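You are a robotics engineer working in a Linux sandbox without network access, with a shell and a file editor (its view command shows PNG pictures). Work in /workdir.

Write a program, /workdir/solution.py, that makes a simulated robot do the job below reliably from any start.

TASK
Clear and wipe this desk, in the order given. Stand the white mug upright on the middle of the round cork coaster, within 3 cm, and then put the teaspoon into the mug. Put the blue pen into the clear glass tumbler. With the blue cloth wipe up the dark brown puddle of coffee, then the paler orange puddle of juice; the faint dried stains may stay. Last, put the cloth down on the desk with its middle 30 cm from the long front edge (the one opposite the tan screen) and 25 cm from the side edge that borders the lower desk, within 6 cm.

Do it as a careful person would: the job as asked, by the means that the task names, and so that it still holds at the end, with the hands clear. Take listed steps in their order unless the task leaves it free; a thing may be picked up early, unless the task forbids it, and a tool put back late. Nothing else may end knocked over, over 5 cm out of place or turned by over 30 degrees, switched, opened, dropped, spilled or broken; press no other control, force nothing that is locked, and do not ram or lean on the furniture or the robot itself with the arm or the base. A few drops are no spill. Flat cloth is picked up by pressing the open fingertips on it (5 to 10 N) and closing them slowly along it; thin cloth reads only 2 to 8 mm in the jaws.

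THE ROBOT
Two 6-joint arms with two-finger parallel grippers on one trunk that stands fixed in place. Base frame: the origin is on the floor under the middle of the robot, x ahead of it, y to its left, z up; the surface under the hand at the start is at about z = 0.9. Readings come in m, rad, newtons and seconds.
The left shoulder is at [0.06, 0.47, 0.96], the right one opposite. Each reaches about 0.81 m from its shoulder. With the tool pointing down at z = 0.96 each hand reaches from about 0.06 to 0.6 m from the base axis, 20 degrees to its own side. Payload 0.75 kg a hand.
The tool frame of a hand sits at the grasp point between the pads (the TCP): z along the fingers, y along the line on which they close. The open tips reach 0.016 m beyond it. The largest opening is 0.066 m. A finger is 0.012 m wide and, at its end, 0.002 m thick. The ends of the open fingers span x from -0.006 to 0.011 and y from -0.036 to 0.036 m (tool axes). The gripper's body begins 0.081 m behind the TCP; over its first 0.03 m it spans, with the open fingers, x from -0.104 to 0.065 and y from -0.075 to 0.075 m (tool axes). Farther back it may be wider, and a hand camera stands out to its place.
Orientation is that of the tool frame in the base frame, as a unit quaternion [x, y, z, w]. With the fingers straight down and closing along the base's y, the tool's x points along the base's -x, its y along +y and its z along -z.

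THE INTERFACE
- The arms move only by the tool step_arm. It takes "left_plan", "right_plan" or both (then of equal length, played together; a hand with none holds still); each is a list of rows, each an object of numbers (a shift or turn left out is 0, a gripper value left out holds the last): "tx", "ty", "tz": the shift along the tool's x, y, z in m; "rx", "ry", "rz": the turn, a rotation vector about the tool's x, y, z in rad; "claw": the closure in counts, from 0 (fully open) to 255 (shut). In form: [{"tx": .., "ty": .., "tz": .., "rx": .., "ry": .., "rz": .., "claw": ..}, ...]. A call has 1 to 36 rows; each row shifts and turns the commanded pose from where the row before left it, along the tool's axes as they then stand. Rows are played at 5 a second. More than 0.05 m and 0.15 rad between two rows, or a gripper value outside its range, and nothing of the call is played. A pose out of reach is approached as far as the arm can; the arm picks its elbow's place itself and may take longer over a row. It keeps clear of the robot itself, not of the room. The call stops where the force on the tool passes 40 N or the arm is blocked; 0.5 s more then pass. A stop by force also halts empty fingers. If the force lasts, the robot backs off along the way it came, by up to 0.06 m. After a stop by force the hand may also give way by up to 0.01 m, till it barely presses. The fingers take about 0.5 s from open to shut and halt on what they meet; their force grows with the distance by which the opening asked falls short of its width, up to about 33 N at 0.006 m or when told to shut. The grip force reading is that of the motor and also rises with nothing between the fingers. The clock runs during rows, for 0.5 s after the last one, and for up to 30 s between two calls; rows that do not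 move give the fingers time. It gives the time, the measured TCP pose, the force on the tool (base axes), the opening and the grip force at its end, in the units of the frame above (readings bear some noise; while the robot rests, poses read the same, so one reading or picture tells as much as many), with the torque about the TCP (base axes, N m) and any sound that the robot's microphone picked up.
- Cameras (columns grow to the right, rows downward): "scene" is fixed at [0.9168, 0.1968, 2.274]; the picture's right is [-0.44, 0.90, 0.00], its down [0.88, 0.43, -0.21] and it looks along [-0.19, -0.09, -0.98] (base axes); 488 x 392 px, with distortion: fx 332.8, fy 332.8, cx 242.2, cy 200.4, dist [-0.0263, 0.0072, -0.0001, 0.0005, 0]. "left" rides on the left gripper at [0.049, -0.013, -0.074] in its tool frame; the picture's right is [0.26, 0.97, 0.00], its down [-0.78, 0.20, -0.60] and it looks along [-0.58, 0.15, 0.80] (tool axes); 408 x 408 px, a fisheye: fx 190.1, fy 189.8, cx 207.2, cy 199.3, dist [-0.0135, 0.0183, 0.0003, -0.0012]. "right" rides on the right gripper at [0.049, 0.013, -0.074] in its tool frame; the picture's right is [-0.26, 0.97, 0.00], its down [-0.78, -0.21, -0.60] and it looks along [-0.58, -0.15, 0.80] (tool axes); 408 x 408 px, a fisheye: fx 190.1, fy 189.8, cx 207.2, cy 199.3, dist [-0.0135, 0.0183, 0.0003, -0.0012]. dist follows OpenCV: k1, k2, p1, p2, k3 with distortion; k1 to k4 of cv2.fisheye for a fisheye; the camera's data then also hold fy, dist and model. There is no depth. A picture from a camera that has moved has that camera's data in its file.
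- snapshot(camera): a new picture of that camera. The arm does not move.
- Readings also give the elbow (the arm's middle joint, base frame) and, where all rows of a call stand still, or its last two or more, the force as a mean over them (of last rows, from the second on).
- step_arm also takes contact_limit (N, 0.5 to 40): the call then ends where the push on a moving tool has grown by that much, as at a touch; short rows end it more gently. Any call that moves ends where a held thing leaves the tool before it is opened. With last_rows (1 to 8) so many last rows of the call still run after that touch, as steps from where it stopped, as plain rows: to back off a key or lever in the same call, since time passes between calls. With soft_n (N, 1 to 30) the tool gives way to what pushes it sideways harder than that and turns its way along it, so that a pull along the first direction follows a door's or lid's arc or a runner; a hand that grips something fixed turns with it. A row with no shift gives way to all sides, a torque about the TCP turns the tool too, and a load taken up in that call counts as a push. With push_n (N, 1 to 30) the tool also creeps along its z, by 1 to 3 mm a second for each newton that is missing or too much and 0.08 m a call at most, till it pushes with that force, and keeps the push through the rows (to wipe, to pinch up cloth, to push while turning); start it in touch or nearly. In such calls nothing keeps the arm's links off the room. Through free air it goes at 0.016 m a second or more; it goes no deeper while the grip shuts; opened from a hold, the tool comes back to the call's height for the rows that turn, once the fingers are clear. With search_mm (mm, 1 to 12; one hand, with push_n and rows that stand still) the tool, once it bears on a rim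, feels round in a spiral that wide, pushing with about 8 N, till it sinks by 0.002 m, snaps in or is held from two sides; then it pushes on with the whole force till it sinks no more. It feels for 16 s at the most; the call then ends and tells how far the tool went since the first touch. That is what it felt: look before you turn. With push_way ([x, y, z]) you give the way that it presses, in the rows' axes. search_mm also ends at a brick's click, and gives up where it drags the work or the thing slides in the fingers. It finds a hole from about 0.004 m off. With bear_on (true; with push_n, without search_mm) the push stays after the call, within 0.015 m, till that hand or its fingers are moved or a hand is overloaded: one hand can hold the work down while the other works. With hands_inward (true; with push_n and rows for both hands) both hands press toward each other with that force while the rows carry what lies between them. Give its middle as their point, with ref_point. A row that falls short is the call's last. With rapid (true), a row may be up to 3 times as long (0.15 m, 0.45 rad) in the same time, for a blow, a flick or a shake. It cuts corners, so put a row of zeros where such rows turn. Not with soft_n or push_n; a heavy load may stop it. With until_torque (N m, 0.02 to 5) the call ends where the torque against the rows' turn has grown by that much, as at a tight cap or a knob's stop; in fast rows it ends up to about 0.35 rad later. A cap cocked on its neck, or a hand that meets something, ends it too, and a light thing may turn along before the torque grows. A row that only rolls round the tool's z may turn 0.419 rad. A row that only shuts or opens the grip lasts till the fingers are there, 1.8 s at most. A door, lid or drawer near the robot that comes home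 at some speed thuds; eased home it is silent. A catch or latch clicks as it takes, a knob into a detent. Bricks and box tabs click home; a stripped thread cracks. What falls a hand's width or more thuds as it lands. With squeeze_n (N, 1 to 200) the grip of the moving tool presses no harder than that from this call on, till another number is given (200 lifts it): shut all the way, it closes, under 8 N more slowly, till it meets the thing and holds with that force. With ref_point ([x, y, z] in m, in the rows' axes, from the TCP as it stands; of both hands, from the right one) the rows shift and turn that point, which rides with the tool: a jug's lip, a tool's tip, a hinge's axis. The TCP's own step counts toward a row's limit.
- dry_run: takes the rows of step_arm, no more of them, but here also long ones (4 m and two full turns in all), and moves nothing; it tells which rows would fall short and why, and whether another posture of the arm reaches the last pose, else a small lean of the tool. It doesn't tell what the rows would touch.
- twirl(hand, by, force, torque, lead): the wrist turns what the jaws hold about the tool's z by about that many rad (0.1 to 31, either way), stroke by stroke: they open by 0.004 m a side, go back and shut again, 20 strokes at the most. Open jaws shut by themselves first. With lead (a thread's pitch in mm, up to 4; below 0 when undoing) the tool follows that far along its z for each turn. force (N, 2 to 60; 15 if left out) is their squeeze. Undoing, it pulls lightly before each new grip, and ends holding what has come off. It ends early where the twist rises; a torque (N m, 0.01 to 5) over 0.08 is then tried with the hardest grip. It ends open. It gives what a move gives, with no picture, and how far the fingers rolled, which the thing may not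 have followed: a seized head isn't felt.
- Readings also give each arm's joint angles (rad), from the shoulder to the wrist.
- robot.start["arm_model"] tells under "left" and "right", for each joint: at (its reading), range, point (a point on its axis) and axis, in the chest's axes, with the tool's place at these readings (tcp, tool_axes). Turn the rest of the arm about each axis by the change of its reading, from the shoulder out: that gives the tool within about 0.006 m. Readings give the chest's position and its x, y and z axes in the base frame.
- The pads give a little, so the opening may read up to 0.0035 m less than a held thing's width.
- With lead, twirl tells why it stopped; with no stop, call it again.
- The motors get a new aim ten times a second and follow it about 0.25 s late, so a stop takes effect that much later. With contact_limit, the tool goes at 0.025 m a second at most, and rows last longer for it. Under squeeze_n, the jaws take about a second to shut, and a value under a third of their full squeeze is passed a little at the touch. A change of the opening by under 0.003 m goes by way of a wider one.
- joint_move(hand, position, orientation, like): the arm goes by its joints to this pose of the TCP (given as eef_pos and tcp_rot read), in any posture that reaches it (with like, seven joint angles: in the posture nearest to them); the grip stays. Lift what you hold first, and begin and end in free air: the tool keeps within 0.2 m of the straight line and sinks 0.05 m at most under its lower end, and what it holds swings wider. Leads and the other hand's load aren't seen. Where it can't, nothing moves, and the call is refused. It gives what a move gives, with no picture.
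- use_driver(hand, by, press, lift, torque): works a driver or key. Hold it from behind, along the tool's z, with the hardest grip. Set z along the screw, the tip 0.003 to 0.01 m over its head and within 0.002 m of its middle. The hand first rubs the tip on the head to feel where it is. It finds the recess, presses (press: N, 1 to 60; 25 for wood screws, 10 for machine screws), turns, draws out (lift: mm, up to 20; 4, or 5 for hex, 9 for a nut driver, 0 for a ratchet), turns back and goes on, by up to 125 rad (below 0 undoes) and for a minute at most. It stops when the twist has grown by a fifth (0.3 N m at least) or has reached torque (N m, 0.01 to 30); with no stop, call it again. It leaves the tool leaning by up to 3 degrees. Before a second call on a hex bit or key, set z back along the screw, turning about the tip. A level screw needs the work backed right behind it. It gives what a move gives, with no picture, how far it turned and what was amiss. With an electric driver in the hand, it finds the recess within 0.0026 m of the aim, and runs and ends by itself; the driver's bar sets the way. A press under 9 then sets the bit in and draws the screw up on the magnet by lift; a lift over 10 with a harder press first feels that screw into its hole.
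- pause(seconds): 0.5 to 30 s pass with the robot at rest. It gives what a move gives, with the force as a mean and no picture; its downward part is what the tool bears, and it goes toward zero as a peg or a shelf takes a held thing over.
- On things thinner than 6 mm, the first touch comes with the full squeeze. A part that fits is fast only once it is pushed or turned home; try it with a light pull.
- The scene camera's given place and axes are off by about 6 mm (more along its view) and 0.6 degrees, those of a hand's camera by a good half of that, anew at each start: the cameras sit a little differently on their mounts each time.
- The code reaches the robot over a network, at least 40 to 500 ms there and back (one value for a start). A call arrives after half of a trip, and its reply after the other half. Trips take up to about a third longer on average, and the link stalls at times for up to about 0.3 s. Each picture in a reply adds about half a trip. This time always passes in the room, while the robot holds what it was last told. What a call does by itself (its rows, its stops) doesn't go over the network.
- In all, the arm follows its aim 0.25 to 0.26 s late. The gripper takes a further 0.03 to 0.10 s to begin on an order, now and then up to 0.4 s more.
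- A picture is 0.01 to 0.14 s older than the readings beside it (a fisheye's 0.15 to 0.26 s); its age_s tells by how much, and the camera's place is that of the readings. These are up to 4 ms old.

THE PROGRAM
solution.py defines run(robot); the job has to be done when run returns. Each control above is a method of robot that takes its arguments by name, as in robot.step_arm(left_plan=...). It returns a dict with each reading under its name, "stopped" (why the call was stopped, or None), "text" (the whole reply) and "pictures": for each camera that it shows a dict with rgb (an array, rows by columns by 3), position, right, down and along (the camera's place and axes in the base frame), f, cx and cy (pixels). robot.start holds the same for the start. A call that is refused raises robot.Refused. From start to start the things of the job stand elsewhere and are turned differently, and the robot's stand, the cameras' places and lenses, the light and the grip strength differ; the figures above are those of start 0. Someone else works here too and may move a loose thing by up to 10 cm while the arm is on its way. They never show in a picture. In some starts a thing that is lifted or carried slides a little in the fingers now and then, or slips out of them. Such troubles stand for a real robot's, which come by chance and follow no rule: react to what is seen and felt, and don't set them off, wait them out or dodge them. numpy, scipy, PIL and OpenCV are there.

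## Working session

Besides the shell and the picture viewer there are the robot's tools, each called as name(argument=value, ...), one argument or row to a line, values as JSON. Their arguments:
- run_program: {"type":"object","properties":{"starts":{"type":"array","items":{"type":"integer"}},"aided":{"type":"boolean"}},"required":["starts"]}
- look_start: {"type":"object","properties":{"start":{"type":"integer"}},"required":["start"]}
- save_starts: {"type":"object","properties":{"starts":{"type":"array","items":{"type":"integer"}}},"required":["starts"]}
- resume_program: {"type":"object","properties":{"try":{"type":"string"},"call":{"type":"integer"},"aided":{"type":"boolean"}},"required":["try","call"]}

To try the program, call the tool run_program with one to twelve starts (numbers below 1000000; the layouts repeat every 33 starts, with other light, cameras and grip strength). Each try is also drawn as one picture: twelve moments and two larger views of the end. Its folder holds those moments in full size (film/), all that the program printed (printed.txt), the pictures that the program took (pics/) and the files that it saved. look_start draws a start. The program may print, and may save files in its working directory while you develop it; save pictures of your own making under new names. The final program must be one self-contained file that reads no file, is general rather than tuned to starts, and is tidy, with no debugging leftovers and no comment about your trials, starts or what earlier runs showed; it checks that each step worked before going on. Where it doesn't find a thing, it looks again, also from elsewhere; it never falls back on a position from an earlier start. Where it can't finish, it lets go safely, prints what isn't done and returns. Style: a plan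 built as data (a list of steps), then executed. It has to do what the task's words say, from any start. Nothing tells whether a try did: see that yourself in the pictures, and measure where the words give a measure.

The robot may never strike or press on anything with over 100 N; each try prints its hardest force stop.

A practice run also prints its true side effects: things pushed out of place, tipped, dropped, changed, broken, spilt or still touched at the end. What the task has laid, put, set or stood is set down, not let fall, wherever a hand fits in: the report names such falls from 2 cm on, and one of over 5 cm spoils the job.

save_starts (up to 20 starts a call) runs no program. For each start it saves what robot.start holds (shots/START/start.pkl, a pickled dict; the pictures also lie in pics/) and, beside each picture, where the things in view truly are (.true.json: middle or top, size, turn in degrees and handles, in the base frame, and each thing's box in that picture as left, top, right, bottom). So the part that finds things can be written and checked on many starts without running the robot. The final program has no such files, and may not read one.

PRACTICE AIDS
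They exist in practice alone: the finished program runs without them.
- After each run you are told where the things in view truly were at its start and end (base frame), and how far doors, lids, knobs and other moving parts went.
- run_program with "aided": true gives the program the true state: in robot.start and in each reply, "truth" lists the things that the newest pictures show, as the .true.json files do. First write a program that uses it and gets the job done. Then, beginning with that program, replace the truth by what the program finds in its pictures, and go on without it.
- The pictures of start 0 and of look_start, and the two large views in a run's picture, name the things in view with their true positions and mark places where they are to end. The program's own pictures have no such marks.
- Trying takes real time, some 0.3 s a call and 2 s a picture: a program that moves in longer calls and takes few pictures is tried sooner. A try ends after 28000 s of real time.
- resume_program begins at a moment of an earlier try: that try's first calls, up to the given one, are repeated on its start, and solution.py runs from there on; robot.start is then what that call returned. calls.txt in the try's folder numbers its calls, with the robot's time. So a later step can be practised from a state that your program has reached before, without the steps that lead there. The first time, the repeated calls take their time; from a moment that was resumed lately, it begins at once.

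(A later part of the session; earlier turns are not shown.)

```bash
cd /workdir && cat src/e_find.py
```

```text
# ---------------------------------------------------------------------------------------------
# Finding the things
# ---------------------------------------------------------------------------------------------
@dataclass
class Thing:
    """`angle` points to a mug's handle, a spoon's bowl or a pen's tip, or along a cloth."""
    xy: np.ndarray
    angle: float = 0.0
    score: float = 0.0
    outline: np.ndarray = field(default_factory=lambda: np.zeros((0, 2)))
    area: float = 0.0
    base: float = DESK_Z
    filled: bool = False

    def ends(self):
        half = heading(self.angle) * STICK_LENGTH / 2
        return self.xy - half, self.xy + half


def ramp(value, zero, one):
    return np.clip((value - zero) / (one - zero), 0, 1)


def climb(score, start, steps, rounds=4):
    """Pattern search for the nearest maximum of a score."""
    here, steps = np.array(start, float), np.diag(steps).astype(float)
    best = score(here)
    for _ in range(rounds):
        for _ in range(12):
            tries = np.vstack([here + steps, here - steps])
            values = [score(t) for t in tries]
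            if max(values) <= best:
                break
            here, best = tries[int(np.argmax(values))], max(values)
        steps /= 2
    return here, best


def spread(image, kernel):
    """Weighted mean of an image under a kernel, at every cell."""
    return cv2.filter2D(image.astype(np.float32), -1, (kernel / kernel.sum()).astype(np.float32),
                        borderType=cv2.BORDER_CONSTANT)


def ring(grid, inner, outer):
    reach = int(outer / grid.cell) + 1
    radius = np.hypot(*np.mgrid[-reach:reach + 1, -reach:reach + 1]) * grid.cell
    return ramp(radius, inner - grid.cell, inner) * ramp(radius, outer + grid.cell, outer)


def cup_points(thing, radius=MUG_RADIUS, handle=False):
    rim = thing.xy + radius * circle(16)
    if handle:
        rim = thing.xy + np.array([[r, s] for r in (0.035, 0.078) for s in (-0.008, 0.008)]) @ \
            np.array([heading(thing.angle), leftward(heading(thing.angle))])
    return np.vstack([at_height(rim, DESK_Z + 0.015 * handle), at_height(rim, DESK_Z + MUG_HEIGHT)])


class Survey:
    """Looks for things in one picture, over the desk or only near a given spot. What has been
    found is blotted out, so that it is not taken for something else."""

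    def __init__(self, view, desk, near=None, reach=0.2):
        self.view, self.desk = view, desk
        if near is None:
            corners = desk.place(np.array([-0.06, -0.06, 1.05, 1.05]),
                                 np.array([-0.06, 0.6, -0.06, 0.6]))
            self.grid = Grid(corners.min(0), corners.max(0), 0.0025)
        else:
            self.grid = Grid.around(near, reach, 0.002)
        self.inset = desk.inset(self.grid.xy)
        self.tone, self.seen = view.top(self.grid)
        self.taken = np.zeros(view.seen.shape, np.uint8)
        self.on_desk = morph(desk.inset(view.on_plane()) > 0.002, cv2.MORPH_ERODE, 2)

    def cells(self, metres):
        return metres / self.grid.cell

    def blot(self, points, margin=0.006):
        points = np.asarray(points, float)
        mask = np.zeros_like(self.taken)
        hull = cv2.convexHull(self.view.project(points).round().astype(np.int32))
        cv2.fillConvexPoly(mask, hull, 1)
        self.taken |= morph(mask, cv2.MORPH_DILATE, min(margin / self.view.grain(points.mean(0)), 12))

    def blot_thing(self, name, thing):
        if name in ("mug", "tumbler"):
            self.blot(cup_points(thing), 0.002)
            if name == "mug":
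                self.blot(cup_points(thing, handle=True), 0.005)
        elif name in ("pen", "spoon"):
            self.blot(at_height(thing.ends(), DESK_Z + 0.005), 0.011)
            if name == "spoon":
                bowl = thing.xy + 0.048 * heading(thing.angle)
                self.blot(at_height(bowl + 0.018 * circle(8), DESK_Z + 0.005))
        else:
            self.blot(at_height(thing.outline, DESK_Z + 0.003), 0.012 if name == "cloth" else 0.006)

    def free(self, z=DESK_Z):
        """Cells of that level which show and are not blotted out."""
        taken, seen = self.view.top(self.grid, z, self.taken)
        return seen & (taken < 0.5)

    def usable(self):
        """Pixels that show a part of the desk that is not blotted out."""
        return (self.on_desk & self.view.seen & (self.taken == 0)).astype(np.float32)

    def patches(self, mask):
        """The connected patches of a mask as things, the largest first."""
        found = []
        for contour in cv2.findContours(mask.astype(np.uint8), cv2.RETR_EXTERNAL,
                                        cv2.CHAIN_APPROX_NONE)[0]:
            m = cv2.moments(contour)
            if m["m00"] > 0:
                centre = self.grid.low + np.array([m["m10"], m["m01"]]) / m["m00"] * self.grid.cell
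                angle = 0.5 * np.arctan2(2 * m["mu11"], m["mu20"] - m["mu02"])
                found.append(Thing(centre, angle, 1.0, self.grid.low + contour[:, 0] * self.grid.cell,
                                   m["m00"] * self.grid.cell ** 2))
        return sorted(found, key=lambda thing: -thing.area)

    def detail(self):
        """The picture's fine marks: its tone less the tone of the surroundings."""
        spot = at_height(self.grid.xy.mean((0, 1)), DESK_Z)
        size = 2 * int(np.clip(0.022 / self.view.grain(spot), 3, 30)) + 1
        coded = np.clip(self.view.tone * (100, 200, 200) + 128, 0, 255).astype(np.uint8)
        wide = np.clip((cv2.medianBlur(coded, size) - 128.0) / (100, 200, 200),
                       (-0.35, -0.04, -0.04), (0.2, 0.04, 0.04))
        return (self.view.tone - wide).astype(np.float32)

    def cloth(self):
        blue = self.seen & (self.tone[..., 1] < -0.5) & (self.inset > -0.05)
        blue = morph(morph(blue, cv2.MORPH_CLOSE, self.cells(0.004)), cv2.MORPH_OPEN, self.cells(0.011))
        found = self.patches(blue)
        return found[0] if found and found[0].area > 0.0015 else None

    def coaster(self):
        cork = ramp(self.view.tone[..., 1], 0.15, 0.35) * ramp(self.view.tone[..., 0], -0.65, -0.45)
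        level = DESK_Z + COASTER_HEIGHT
        cork, usable = (cork * self.usable()).astype(np.float32), self.usable()
        flat, free = (self.view.top(self.grid, level, image)[0] for image in (cork, usable))
        kernel = ring(self.grid, 0.02, 0.048)
        xy, fill = self.grid.peak(spread(flat, kernel) / (spread(free, kernel) + 0.1) * (self.inset > 0.02))
        if fill < 0.33:
            return None
        spokes = circle(48)[:, None] * np.array([-0.004, -0.002, 0.002, 0.004])[:, None]

        def border(xy):
            points = at_height(xy + COASTER_RADIUS * circle(48)[:, None] + spokes, level - 0.002)
            drop = np.maximum(self.view.at(points, cork)[0] @ (0.5, 0.5, -0.5, -0.5), 0)
            shown = self.view.at(points, usable)[0][:, 1:].min(1)
            return (drop * shown).sum() / (shown.sum() + 10)

        starts = xy + np.vstack([[0, 0], 0.008 * circle(8), 0.016 * circle(12)])
        xy, score = climb(border, max(starts, key=border), (0.004, 0.004))
        return Thing(xy, 0.0, score, xy + COASTER_RADIUS * circle(32)) if score > 0.2 else None

    def puddles(self):
        """The coffee and the juice; either may be None."""
        wet = self.free() & (self.tone[..., 1] > 0.42) & (self.inset > 0.004)
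        found = {"coffee": None, "juice": None}
        for patch in self.patches(morph(wet, cv2.MORPH_CLOSE, self.cells(0.006))):
            inside = wet & (self.grid.distance(patch.xy) < 0.02)
            if patch.area > 4e-4 and inside.any():
                name = "coffee" if np.median(self.tone[inside, 0]) < -0.7 else "juice"
                found[name] = found[name] or patch
        return found

    def mug(self):
        view, level = self.view, DESK_Z + MUG_HEIGHT
        light, warmth = view.tone[..., 0], view.tone[..., 1]
        china = ramp(warmth, -0.02, -0.08) * ramp(warmth, -0.5, -0.35)
        white = (china * ramp(light, -0.65, -0.4)).astype(np.float32)
        free = self.free(level) & (self.inset > -0.03)
        rim = spread(view.top(self.grid, level, white)[0] * free, ring(self.grid, 0.033, 0.038))
        hollow = np.maximum(china, ramp(light, -0.4, -0.8) * ramp(np.abs(warmth + 0.1), 0.4, 0.3))
        inside = spread(view.top(self.grid, level, hollow)[0] * free, ring(self.grid, 0, 0.03))
        rough = rim * inside * (self.inset > 0)
        xy, fill = self.grid.peak(rough)
        if fill < 0.08:
            return None
        step = max(0.0045, 1.6 * view.grain(at_height(xy, level)))
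        radii = MUG_RADIUS - MUG_WALL / 2 + np.array([-step, 0, step])
        spokes = circle(48)[:, None] * radii[:, None]

        def ridge(xy):
            tone, seen = view.at(at_height(xy + spokes, level))
            inner = np.clip(tone[:, 1, 0] - tone[:, 0, 0], -0.1, 0.2)
            outer = np.clip(tone[:, 1, 0] - tone[:, 2, 0] + tone[:, 2, 1] - tone[:, 1, 1], -0.1, 0.2)
            pale = ramp(tone[:, 1, 0], -0.6, -0.3) * ramp(np.abs(tone[:, 1, 1] + 0.15), 0.25, 0.15)
            return np.mean(seen.all(1) * pale * (inner + outer + 2 * np.minimum(inner, outer))) / 0.8

        starts = self.grid.xy[::2, ::2][(rough > 0.7 * fill)[::2, ::2]]
        xy, score = climb(ridge, max([xy, *starts], key=ridge), (0.002, 0.002), 3)
        if score < 0.1:
            return None
        return Thing(xy, self.handle(xy, white), score)

    def handle(self, xy, white):
        """The direction in which a mug's handle stands out from its body."""
        body = np.zeros_like(self.taken)
        hull = cv2.convexHull(self.view.project(cup_points(Thing(xy), 0.043)).round().astype(np.int32))
        glazed = ramp(np.abs(self.view.tone[..., 1] + 0.12), 0.14, 0.1) * ramp(self.view.tone[..., 0], 0.4, 0.25)
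        beside = morph(white * glazed > 0.4, cv2.MORPH_OPEN, 1) * self.on_desk * (1 - cv2.fillConvexPoly(body, hull, 1))
        angles = np.arange(72) * np.pi / 36
        loop = ((0.05, 0.078), (0.06, 0.077), (0.068, 0.07), (0.073, 0.058), (0.07, 0.042))
        points = np.stack([at_height(xy + r * circle(72), DESK_Z + z) for r, z in loop], 1)
        values, seen = self.view.at(points, beside)
        total = (values * seen).mean(1)
        total = total + 0.5 * (np.roll(total, 1) + np.roll(total, -1))
        return float(wrap(angles[np.argmax(total - 0.5 * np.minimum(np.roll(total, 5), np.roll(total, -5)))]))

    def tumbler(self):
        view, level = self.view, DESK_Z + GLASS_HEIGHT
        marks = ramp(-self.detail()[..., 0], 0.02, 0.12).astype(np.float32)
        usable = self.usable()

        def ring_score(z, radius):
            dark, use = (view.top(self.grid, z, image)[0] for image in (marks * usable, usable))
            means = [spread(dark, k) / (spread(use, k) + 0.12) for k in
                     (ring(self.grid, r - 0.0008, r + 0.0008) for r in radius + np.array([-0.008, 0, 0.008]))]
            return means[1] - 0.5 * (means[0] + means[2])

        rough = ring_score(level, GLASS_RADIUS - 0.001) + 0.5 * ring_score(DESK_Z + 0.012, 0.027)
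        xy, score = self.grid.peak(rough * (self.inset > 0.01))
        if score < 0.25:
            return None
        soft = blur(marks * usable, 0.7)
        rim = (GLASS_RADIUS - 0.001) * circle(64)
        xy, _ = climb(lambda xy: view.at(at_height(xy + rim, level), soft)[0].mean(), xy, (0.001, 0.001), 2)
        return Thing(xy, 0.0, score)

    def stick(self, parts, least):
        """The best match of a long thing, given as (image, weight, points along and across it)."""
        level, usable = DESK_Z + 0.005, self.usable()
        parts = [((image * usable).astype(np.float32), weight, points) for image, weight, points in parts]
        maps = [blur(self.view.top(self.grid, level, image)[0], self.cells(0.0015)) for image, _, _ in parts]

        def turned(points, angle):
            return points @ np.array([heading(angle), leftward(heading(angle))])

        def match(state):
            return sum(weight * self.view.at(at_height(state[:2] + turned(points, state[2]), level),
                                             image)[0].mean() for image, weight, points in parts)

        marked = (blur(maps[0], self.cells(0.008)) * (self.inset > 0))[::2, ::2]
        centres = self.grid.xy[::2, ::2].reshape(-1, 2)[np.argsort(marked, axis=None)[-700:]]
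        peaks = []
        for angle in np.radians(np.arange(0, 360, 5)):
            total = sum(weight * sample(flat, self.grid.index(centres[:, None] + turned(points, angle))).mean(1)
                        for flat, (_, weight, points) in zip(maps, parts))
            peaks.append((total.max(), *centres[total.argmax()], angle))
        fits = [climb(match, peak[1:], (0.003, 0.003, 0.04), 3) for peak in sorted(peaks)[-4:]]
        state, score = max(fits, key=lambda fit: fit[1])
        return Thing(state[:2], float(wrap(state[2])), score) if score > least else None

    def pen(self):
        light, warmth = self.view.tone[..., 0], self.view.tone[..., 1]
        blue, dark = ramp(warmth, -0.15, -0.6), ramp(light, -0.2, -0.8)
        return self.stick([(blue, 0.6, strip(-0.066, 0.018, 0.002)), (dark, 0.5, strip(-0.066, 0.06, 0.002)),
                           (blue, -0.15, strip(0.03, 0.06, 0.002)),
                           (np.maximum(blue, dark), -0.8, np.vstack([
                               strip(-0.06, 0.06, 0.015), strip(-0.086, -0.078, 0.002),
                               strip(0.074, 0.082, 0.002)]))], 0.25)

    def spoon(self):
        light, warmth, _ = np.moveaxis(self.detail(), -1, 0)
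        steel = ramp(np.hypot(light / 0.3, np.minimum(warmth, 0) / 0.12), 0.15, 1.0) * \
            ramp(np.abs(warmth), 0.45, 0.25)
        bowl = np.vstack([circle(12) * (0.017, 0.01), circle(6) * (0.008, 0.005)]) + (0.048, 0)
        around = np.vstack([strip(-0.07, 0.014, 0.014), strip(-0.086, -0.078, 0.002),
                            (circle(16) * (0.031, 0.023) + (0.048, 0))[np.r_[0:7, 10:16]]])
        return self.stick([(steel, 0.6, strip(-0.067, 0.026, 0.0015)), (steel, 0.4, bowl),
                           (steel, -1.0, around)], 0.3)


def strip(start, end, half_width):
    return np.array([[s, w] for s in np.arange(start, end + 1e-6, 0.004) for w in (-half_width, half_width)])


SOUGHT = ("cloth", "mug", "coaster", "puddles", "pen", "spoon", "tumbler")


def find_things(view, desk, names=SOUGHT, known=None, near=None, reach=0.2):
    """The things of these names that a picture shows, beside those that are known."""
    survey, things = Survey(view, desk, near, reach), {}
    for name, thing in (known or {}).items():
        survey.blot_thing(name, thing)
    for name in names:
        found = getattr(survey, name)()
        for key, thing in (found if name == "puddles" else {name: found}).items():
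            if thing is not None:
                things[key] = thing
                survey.blot_thing(key, thing)
    mug, coaster = things.get("mug"), things.get("coaster") or (known or {}).get("coaster")
    if mug and coaster and norm(mug.xy - coaster.xy) < COASTER_RADIUS:
        mug.base = DESK_Z + COASTER_HEIGHT
        mug.xy = view.on_plane(view.project(at_height(mug.xy, DESK_Z + MUG_HEIGHT)), mug.base + MUG_HEIGHT)
    return things
```

```bash
cd /workdir && cat src/f_arm.py src/g_calib.py src/h_room.py
```

```text
# ---------------------------------------------------------------------------------------------
# Moving an arm
# ---------------------------------------------------------------------------------------------
class Setback(Exception):
    """A step did not work out; the desk has to be looked at again."""


def friction_lag(q, rising):
    """How far each joint's reading stays from its command after moving up or down its scale."""
    load = 4.4 * np.sin(q[1] + UPPER_ARM_KINK) + 4.2 * np.sin(q[1] + q[2])
    when_rising = np.array([0.0, -0.004, -0.005, -0.003, 0.0, -0.003])
    when_falling = np.array([0.003, 0.0047 * load, 0.007, 0.003, 0.007, 0.004])
    return np.where(rising, when_rising, when_falling)


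class Arm:
    """One arm. Poses and joint angles given to it are true ones: it takes off the calibrated
    joint offsets and leads each joint by what friction will hold back."""

    def __init__(self, robot, side):
        self.robot, self.side = robot, side
        self.offsets = np.zeros(6)
        self.take(robot.start)
        self.command = forward(side, self.reading)
        self.mount = self.command.inverse() @ View(robot.start["pictures"][side]).pose
        self.rising = np.ones(6, bool)
        self.trim = np.zeros((2, 6))
        self.lead = np.zeros(6)
        self.in_step = False
        self.aim = self.q

    def take(self, reply):
        self.reading = np.delete(np.array(reply[f"{self.side}_joint angles"], float), 2)
        self.gap = reply[f"{self.side}_finger_gap"]
        self.force = np.array(reply.get(f"{self.side}_mean force") or reply[f"{self.side}_contact_force"])

    @property
    def q(self):
        return self.reading + self.offsets

    @property
    def pose(self):
        return forward(self.side, self.q)

    def send(self, rows, **options):
        for first in range(0, len(rows), 36):
            reply = self.robot.step_arm(**{f"{self.side}_plan": rows[first:first + 36]}, **options)
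            self.take(reply)
            if reply["stopped"] or "out of reach" in reply["text"]:
                self.command, self.aim = forward(self.side, self.reading), self.q
                self.lead, self.in_step = np.zeros(6), False
                raise Setback(f"the {self.side} arm stopped: {reply['stopped'] or 'out of reach'}")

    def fall_in_step(self):
        """Give the controller an absolute pose, so that its command is known again."""
        pose = forward(self.side, self.reading)
        self.take(self.robot.joint_move(hand=self.side, position=pose.p.tolist(),
                                        orientation=Rotation.from_matrix(pose.R).as_quat().tolist(),
                                        like=np.insert(self.reading, 2, 0.0).tolist()))
        self.command, self.lead, self.aim, self.in_step = pose, np.zeros(6), self.q, True

    def rows_to(self, target):
        """Rows that take the command to this pose."""
        step = self.command.inverse() @ target
        turn = turn_of(step.R)
        count = int(max(norm(step.p) / 0.049, norm(turn) / 0.148)) + 1
        self.command = target
        return [dict(zip(("tx", "ty", "tz", "rx", "ry", "rz"), map(float, (
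            *rotation(turn * i / count).T @ step.p / count, *turn / count)))) for i in range(count)]

    def follow(self, path, speed=0.2, gap=None, free=True, rest=0):
        """Move along joint waypoints. `free` says that the tool touches nothing at the end."""
        path = np.vstack([self.q if free else self.aim, path])
        poses = [forward(self.side, q) for q in path]
        effort = np.cumsum([0] + [max(norm(b.p - a.p), 0.33 * norm(turn_of(a.R.T @ b.R))) + 1e-9
                                  for a, b in zip(poses, poses[1:])])
        count = int(np.ceil(effort[-1] / (speed * 0.2)))
        pace = np.minimum(np.minimum(np.arange(count + 2), np.arange(count + 2)[::-1]) + 1, 3.0) \
            if count > 2 else np.ones(count)
        marks = np.cumsum(pace) / pace.sum() * effort[-1]
        rows, turning_point, asked = [], path[0].copy(), np.zeros(6, bool)
        for q in np.stack([np.interp(marks, effort, column) for column in path.T], 1):
            moved = np.abs(q - turning_point) > 0.003
            self.rising = np.where(moved, q > turning_point, self.rising)
            turning_point, asked = np.where(moved, q, turning_point), asked | moved
            lag = friction_lag(q, self.rising) + np.where(self.rising, *self.trim)
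            self.lead = np.where(asked, -lag, self.lead)
            order = np.clip(q - self.offsets + self.lead, JOINT_MIN - 0.01, JOINT_MAX)
            rows += self.rows_to(forward(self.side, order))
        if gap is not None:
            rows[0]["claw"] = claw_for(gap)
        self.aim = path[-1]
        self.send(rows + [{"tx": 0.0}] * rest)
        if free:
            for row, direction in zip(self.trim, (self.rising, ~self.rising)):
                row += 0.7 * np.clip(self.q - self.aim, -0.015, 0.015) * (asked & direction)
            self.trim = np.clip(self.trim, -0.03, 0.03)

    def line(self, start, end):
        """Joint waypoints of a straight move; None where it leaves the reach."""
        turn = turn_of(end.R @ start.R.T)
        count = int(max(norm(end.p - start.p) / 0.01, norm(turn) / 0.05)) + 1
        path = [joints_for(self.side, start.moved((end.p - start.p) * s, turn * s))
                for s in np.arange(1, count + 1) / count]
        return None if any(q is None or not within_limits(q) for q in path) else np.array(path)

    def glide(self, end, speed=0.1, gap=None, free=True, rest=0):
        """Move in a straight line."""
        path = self.line(self.pose if free else forward(self.side, self.aim), end)
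        if path is None:
            raise Setback(f"the {self.side} arm cannot reach that far")
        self.follow(path, speed, gap, free, rest)

    def settle(self, target, tolerance=0.004):
        for _ in range(2):
            if norm(self.pose.p - target.p) > tolerance:
                self.glide(target, 0.05)

    def withdraw(self, *shifts):
        """Move by the first of these shifts that is within reach."""
        for shift in shifts:
            path = self.line(self.pose, self.pose.moved(shift))
            if path is not None:
                return self.follow(path, 0.07)

    def touch(self, pose, way=-UP, most=0.02):
        """Go to a pose and on along the way, till the tool no longer follows. Tells whether
        it has met something."""
        self.glide(pose, 0.03, free=False)
        for beyond in np.arange(0.004, most + 1e-6, 0.004):
            before = self.pose.p
            self.glide(pose.moved(beyond * way), 0.03, free=False)
            if (self.pose.p - before) @ way < 0.0015 and (pose.p - self.pose.p) @ way + beyond > 0.003:
                return True
        return False

    def grip(self, gap, steps=1, rest=2, **options):
        """Open or shut the jaws to this gap, in so many rows."""
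        claws = np.linspace(claw_for(self.gap), claw_for(gap), steps + 1)[1:]
        self.send([{"claw": int(round(c))} for c in claws] + [{"tx": 0.0}] * rest, **options)


def claw_for(gap):
    return int(np.clip(round(255 * (1 - gap / FULL_GAP)), 0, 255))


def within_limits(q, margin=0.0):
    return bool(np.all(q >= JOINT_MIN + margin * np.array([1, 1, 0.2, 1, 1, 1])) and
                np.all(q <= JOINT_MAX - margin * np.array([1, 0.2, 1, 1, 0.5, 1])))


# ---------------------------------------------------------------------------------------------
# Calibration: joint offsets, hand camera mounts and the scene camera's pose, fitted together so
# that the hand cameras and the scene camera agree on the outlines that they see on the desk
# ---------------------------------------------------------------------------------------------
SCENE_DOUBT = [0.006, 0.006, 0.01] + [0.008] * 3
ARM_DOUBT = [0.015, 0.02, 0.02, 0.04, 0.035, 0.05] + [0.0035] * 3 + [0.005] * 3
POSE_DOUBT = np.array([0.001] * 3 + [0.003] * 3)


def slopes(function, x):
    """A function's value and its numerical Jacobian."""
    value = function(x)
    return value, np.stack([(function(x + 1e-5 * e) - value) / 1e-5 for e in np.eye(len(x))], 1)


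def landmarks(desk, things):
    """Points on outlines: their place, outward normal, kind (index of `marks`) and doubt."""
    groups = []
    sides, fronts = np.arange(0.02, 1.0, 0.02), np.arange(0.02, 0.3, 0.02)
    groups.append((desk.place(sides, 0.0), -desk.inward, DESK_Z, 0, 0.007))
    groups.append((desk.place(0.0, fronts), -desk.along, DESK_Z, 0, 0.007))
    if "coaster" in things:
        groups.append((things["coaster"].xy + COASTER_RADIUS * circle(24), circle(24), DESK_Z + 0.004, 1, 0.004))
    for name in {"coffee", "juice"} & set(things):
        outline = things[name].outline
        groups.append((outline[(outline @ circle(16).T).argmax(0)], circle(16), DESK_Z, 1, 0.006))
    if "pen" in things:
        along = heading(things["pen"].angle)
        for across in (leftward(along), -leftward(along)):
            spots = things["pen"].xy + np.linspace(-0.05, 0.045, 6)[:, None] * along + 0.005 * across
            groups.append((spots, across, DESK_Z + 0.005, 2, 0.005))
    return tuple(map(np.concatenate, zip(*[
        (at_height(xy, z), at_height(np.broadcast_to(normal, xy.shape), 0),
         np.full(len(xy), kind), np.full(len(xy), doubt)) for xy, normal, z, kind, doubt in groups])))


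def marks(view):
    """Images that are high on the bare desk, on cork or puddles, and on the pen."""
    light, warmth, _ = np.moveaxis(view.tone, -1, 0)
    return np.dstack([ramp(light, -0.7, -0.1) * ramp(np.abs(warmth), 0.2, 0.05), ramp(warmth, 0.15, 0.4),
                      ramp(light, -0.2, -0.7) * ramp(warmth, 0.1, -0.1)]).astype(np.float32)


def match_outlines(view, image, points, normals, kinds, reach):
    """Where the view shows each outline point, searched along its normal, and which were found."""
    steps = np.linspace(-reach, reach, 25)
    values, seen = view.at(points[:, None] + steps[:, None] * normals[:, None], image)
    values = values[np.arange(len(kinds)), :, kinds]
    fall = -np.gradient(cv2.GaussianBlur(values, (9, 1), 1.5), axis=1)
    peak, index = fall.argmax(1)[:, None], np.arange(25)
    weights = np.maximum(fall - 0.5 * fall.max(1, keepdims=True), 0) * (np.abs(index - peak) < 6)
    drop = np.where(index <= peak, values, 0).max(1) - np.where(index >= peak, values, 1).min(1)
    found = seen.all(1) & (drop > 0.4) & (peak[:, 0] % 24 > 0)
    return view.project(points + (weights @ steps / (weights.sum(1) + 1e-9))[:, None] * normals), found


def meet_plane(pose, rays, heights):
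    rays = rays @ pose.R.T
    return pose.p + rays * ((heights - pose.p[2]) / np.minimum(rays[:, 2], -1e-3))[:, None]


class Calibration:
    def __init__(self, arms, scene_pose):
        self.arms, self.given_scene = arms, scene_pose
        self.given_mount = {side: arm.mount for side, arm in arms.items()}
        self.slot = {side: slice(6 + 12 * i, 18 + 12 * i) for i, side in enumerate(arms)}
        self.doubt = np.array(SCENE_DOUBT + ARM_DOUBT * len(arms))
        self.x = np.zeros(len(self.doubt))
        self.sightings, self.tips, self.done = [], {}, set()

    def scene_pose(self, x=None):
        x = self.x if x is None else x
        return self.given_scene.moved(x[:3], x[3:6])

    def mount(self, side, x):
        return self.given_mount[side].moved(x[self.slot[side]][6:9], x[self.slot[side]][9:])

    def camera_pose(self, side, reading, x):
        return forward(side, reading + x[self.slot[side]][:6]) @ self.mount(side, x)

    def sight(self, side, reading, view, outlines, search):
        """Match one hand picture with the outlines, first turning it to its best fit."""
        points, normals, kinds, doubt = outlines
        view.pose = start = self.camera_pose(side, reading, self.x)
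        image = marks(view)
        soft, rows = blur(image, 2.5), np.arange(len(kinds))

        def agreement(turn):
            view.pose = start.moved(0.0, turn)
            values, seen = view.at(np.stack([points - 0.012 * normals, points + 0.012 * normals]), soft)
            return ((values[0] - values[1])[rows, kinds] * seen.all(0)) @ np.array([0.6, 1, 0])[kinds] - \
                0.5 * (turn @ turn) / 0.07 ** 2

        tilts = np.radians(np.arange(-search, search + 1, 2))
        x = np.r_[np.zeros(3), max((np.array([a, b, c]) for a in tilts for b in tilts
                                    for c in tilts[1::3] if search), key=agreement, default=np.zeros(3))]
        prior = np.diag(1 / np.array([0.012] * 3 + [0.07] * 3) ** 2)
        for reach in (0.025, 0.015, 0.008, 0.007):
            view.pose = start.moved(x[:3], x[3:])
            uv, found = match_outlines(view, image, points, normals, kinds, reach)
            rays, P, N = view.own_rays(uv[found]), points[found], normals[found]
            grain = 0.001 / (np.linalg.norm(view.project(P + 0.001 * N) - view.project(P), axis=1) + 1e-3)
            sigma = doubt[found] * np.hypot(1, grain / 0.003)
            for _ in range(3):
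                miss, J = slopes(lambda x: ((meet_plane(start.moved(x[:3], x[3:]), rays, P[:, 2]) - P) * N).sum(1), x)
                weight = 1 / (sigma * (1 + (miss / (reach / 3 + grain)) ** 2)) ** 2
                x = x - np.linalg.solve(J.T * weight @ J + prior, J.T * weight @ miss + prior @ x)
        keep = np.abs(miss) < 0.003 + grain
        if keep.sum() >= 20:
            scene = self.scene_pose()
            self.sightings.append((side, reading, rays[keep], (P[keep] - scene.p) @ scene.R,
                                   P[keep, 2], N[keep], sigma[keep]))

    def sight_fingers(self, side, views, gap):
        """Find the open fingertips, which stay dark while the room behind them changes."""
        image = np.max([np.clip(view.tone[..., 0], -1.0, -0.2) for view in views], 0).astype(np.float32)
        lens, camera, self.tips[side] = views[0].lens, self.mount(side, self.x).inverse(), []
        for part, sign in zip(finger_parts(gap), (1, -1)):
            tip = np.array([0.004, sign * (gap / 2 + 0.001), 0.008])
            uv = lens(camera.apply(tip))
            u, v = uv.round().astype(int)
            shape = np.ones((244, 244), np.float32)
            corners = (lens(camera.apply(with_edges(part))) - (u, v) + 30.5) * 4 - 0.5
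            cv2.fillConvexPoly(shape, cv2.convexHull(corners.round().astype(np.int32)), 0)
            fit = cv2.matchTemplate(image[v - 52:v + 53, u - 52:u + 53],
                                    cv2.resize(shape, (61, 61), interpolation=cv2.INTER_AREA), cv2.TM_CCOEFF_NORMED)
            _, best, _, at = cv2.minMaxLoc(cv2.resize(fit, None, fx=5, fy=5, interpolation=cv2.INTER_CUBIC))
            if best > 0.85:
                self.tips[side].append((tip, uv + (np.array(at) - 112) / 5, lens))

    def solve(self):
        """Fit all sightings; gives their median miss in metres."""
        for _ in range(4):
            H, g, misses = np.diag(1 / self.doubt ** 2), self.x / self.doubt ** 2, [np.zeros(1)]
            for side, reading, rays, scene_rays, z, normals, sigma in self.sightings:
                def gaps(y):
                    camera = self.camera_pose(side, reading, y[6:]).moved(y[:3], y[3:6])
                    apart = meet_plane(camera, rays, z) - meet_plane(self.scene_pose(y[6:]), scene_rays, z)
                    return (apart * normals).sum(1)

                miss, J = slopes(gaps, np.r_[np.zeros(6), self.x])
                slack, J = J[:, :6] * POSE_DOUBT, J[:, 6:]
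                W = np.linalg.inv(np.diag(sigma ** 2 + miss ** 2) + slack @ slack.T)
                H, g = H + J.T @ W @ J, g + J.T @ W @ miss
                misses.append(np.abs(miss))
            for side, tips in self.tips.items():
                for tip, uv, lens in tips:
                    miss, J = slopes(lambda x: (lens(self.mount(side, x).inverse().apply(tip)) - uv) / 1.5, self.x)
                    H, g = H + J.T @ J, g + J.T @ miss
            self.x = self.x - np.linalg.solve(H, g)
        for side, arm in self.arms.items():
            arm.aim = arm.aim + self.x[self.slot[side]][:6] - arm.offsets
            arm.offsets, arm.mount = self.x[self.slot[side]][:6], self.mount(side, self.x)
        return float(np.median(np.concatenate(misses)))


# ---------------------------------------------------------------------------------------------
# Keeping clear of the room
# ---------------------------------------------------------------------------------------------
BODY_POINTS = np.array([[x, y, z] for x, half_width, depths in (
    (-0.104, 0.025, (-0.09, -0.125)), (-0.065, 0.025, (-0.095, -0.13)), (-0.03, 0.072, (-0.078, -0.11)),
    (0.03, 0.072, (-0.078, -0.11)), (0.062, 0.022, (-0.068, -0.088)))
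    for y in np.linspace(-half_width, half_width, 5) for z in depths])
LOOSE_HEIGHT = 0.15


def finger_points(gap):
    tip, root = np.split(FINGER_TIP, 2)
    shape = np.vstack([tip + share * (root - tip) for share in (0, 0.3, 0.65, 1)]) + (0, gap / 2, 0)
    return np.vstack([shape, shape * (1, -1, 1)])


class Room:
    """The desk's top, its two screens, and upright posts that stand for the things on it."""

    def __init__(self, desk, things, without=()):
        self.desk, posts = desk, [(9.0, 9.0, 0.0, 0.0)]
        for name, thing in things.items():
            if name in without:
                continue
            if name in ("mug", "tumbler"):
                posts.append((*thing.xy, MUG_RADIUS, MUG_HEIGHT))
                if thing.filled:
                    posts.append((*thing.xy, 0.06, LOOSE_HEIGHT))
            if name == "mug":
                posts.append((*(thing.xy + 0.06 * heading(thing.angle)), 0.018, 0.085))
            elif name in ("pen", "spoon"):
                posts += [(*xy, 0.008, 0.012) for xy in np.linspace(*thing.ends(), 8)]
            elif name == "cloth":
                posts += [(*(xy + 0.02 * unit(thing.xy - xy)), 0.02, 0.03) for xy in thing.outline[::12]]
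        self.posts = np.array(posts)

    def gaps(self, points):
        """How far points are from the screens and posts."""
        z = points[:, 2] - DESK_Z
        beside = np.linalg.norm(points[:, None, :2] - self.posts[:, :2], axis=-1) - self.posts[:, 2]
        above = z[:, None] - self.posts[:, 3]
        posts = np.where(np.minimum(beside, above) > 0, np.hypot(beside, above), np.maximum(beside, above))
        side, front = self.desk.measure(points[:, :2])
        divider = np.linalg.norm(np.maximum([np.abs(side + 0.03) - 0.035, 0.42 - front, z - 0.18], 0), axis=0)
        return np.min([posts.min(1), divider, 0.75 - front, np.hypot(np.maximum(0.97 - side, 0),
                                                                    np.maximum(z - 0.3, 0))], 0)

    def clearance(self, side, q, gap, load=None, touching=False):
        """The least distance of an arm from the room. `load` holds points in tool axes;
        with `touching`, the fingers and the load may come down to the desk's top."""
        elbow, wrist, tool = chain(side, q)
        links = np.vstack([np.linspace(elbow, wrist, 7), tool.apply([(0, 0, -0.16)])])
        low = finger_points(gap) if load is None else np.vstack([finger_points(gap), load])
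        points = np.vstack([links, tool.apply(BODY_POINTS), tool.apply(low)])
        heights = points[:, 2] - DESK_Z
        if touching:
            heights[-len(low):] = 1.0
        distances = np.minimum(self.gaps(points), heights)
        return float(min(distances[:len(links)].min() - 0.04, distances[len(links):].min()))

    def route(self, side, start, end, gap, load=None, margin=0.035):
        """Joint waypoints from one posture to another, arched as high as it takes."""
        shares = np.linspace(0, 1, 25)
        ends = [self.clearance(side, q, gap, load) for q in (start, end)]
        wanted = np.minimum(margin, np.minimum(ends[0] + 0.1 * shares, ends[1] + 0.1 * shares[::-1]) - 0.003)
        best, best_slack = None, -np.inf
        for arch in (0.0, 0.08, 0.16, 0.3, 0.45, 0.6):
            path = start + shares[:, None] * (end - start)
            path[:, 1] -= arch * np.sin(np.pi * shares).clip(0) ** 0.6
            slack = min(self.clearance(side, q, gap, load) - least for q, least in zip(path, wanted))
            if slack >= 0:
                return path
            if slack > best_slack:
                best, best_slack = path, slack
        if best_slack < -0.5 * margin:
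            raise Setback(f"no free way for the {side} arm")
        return best
```

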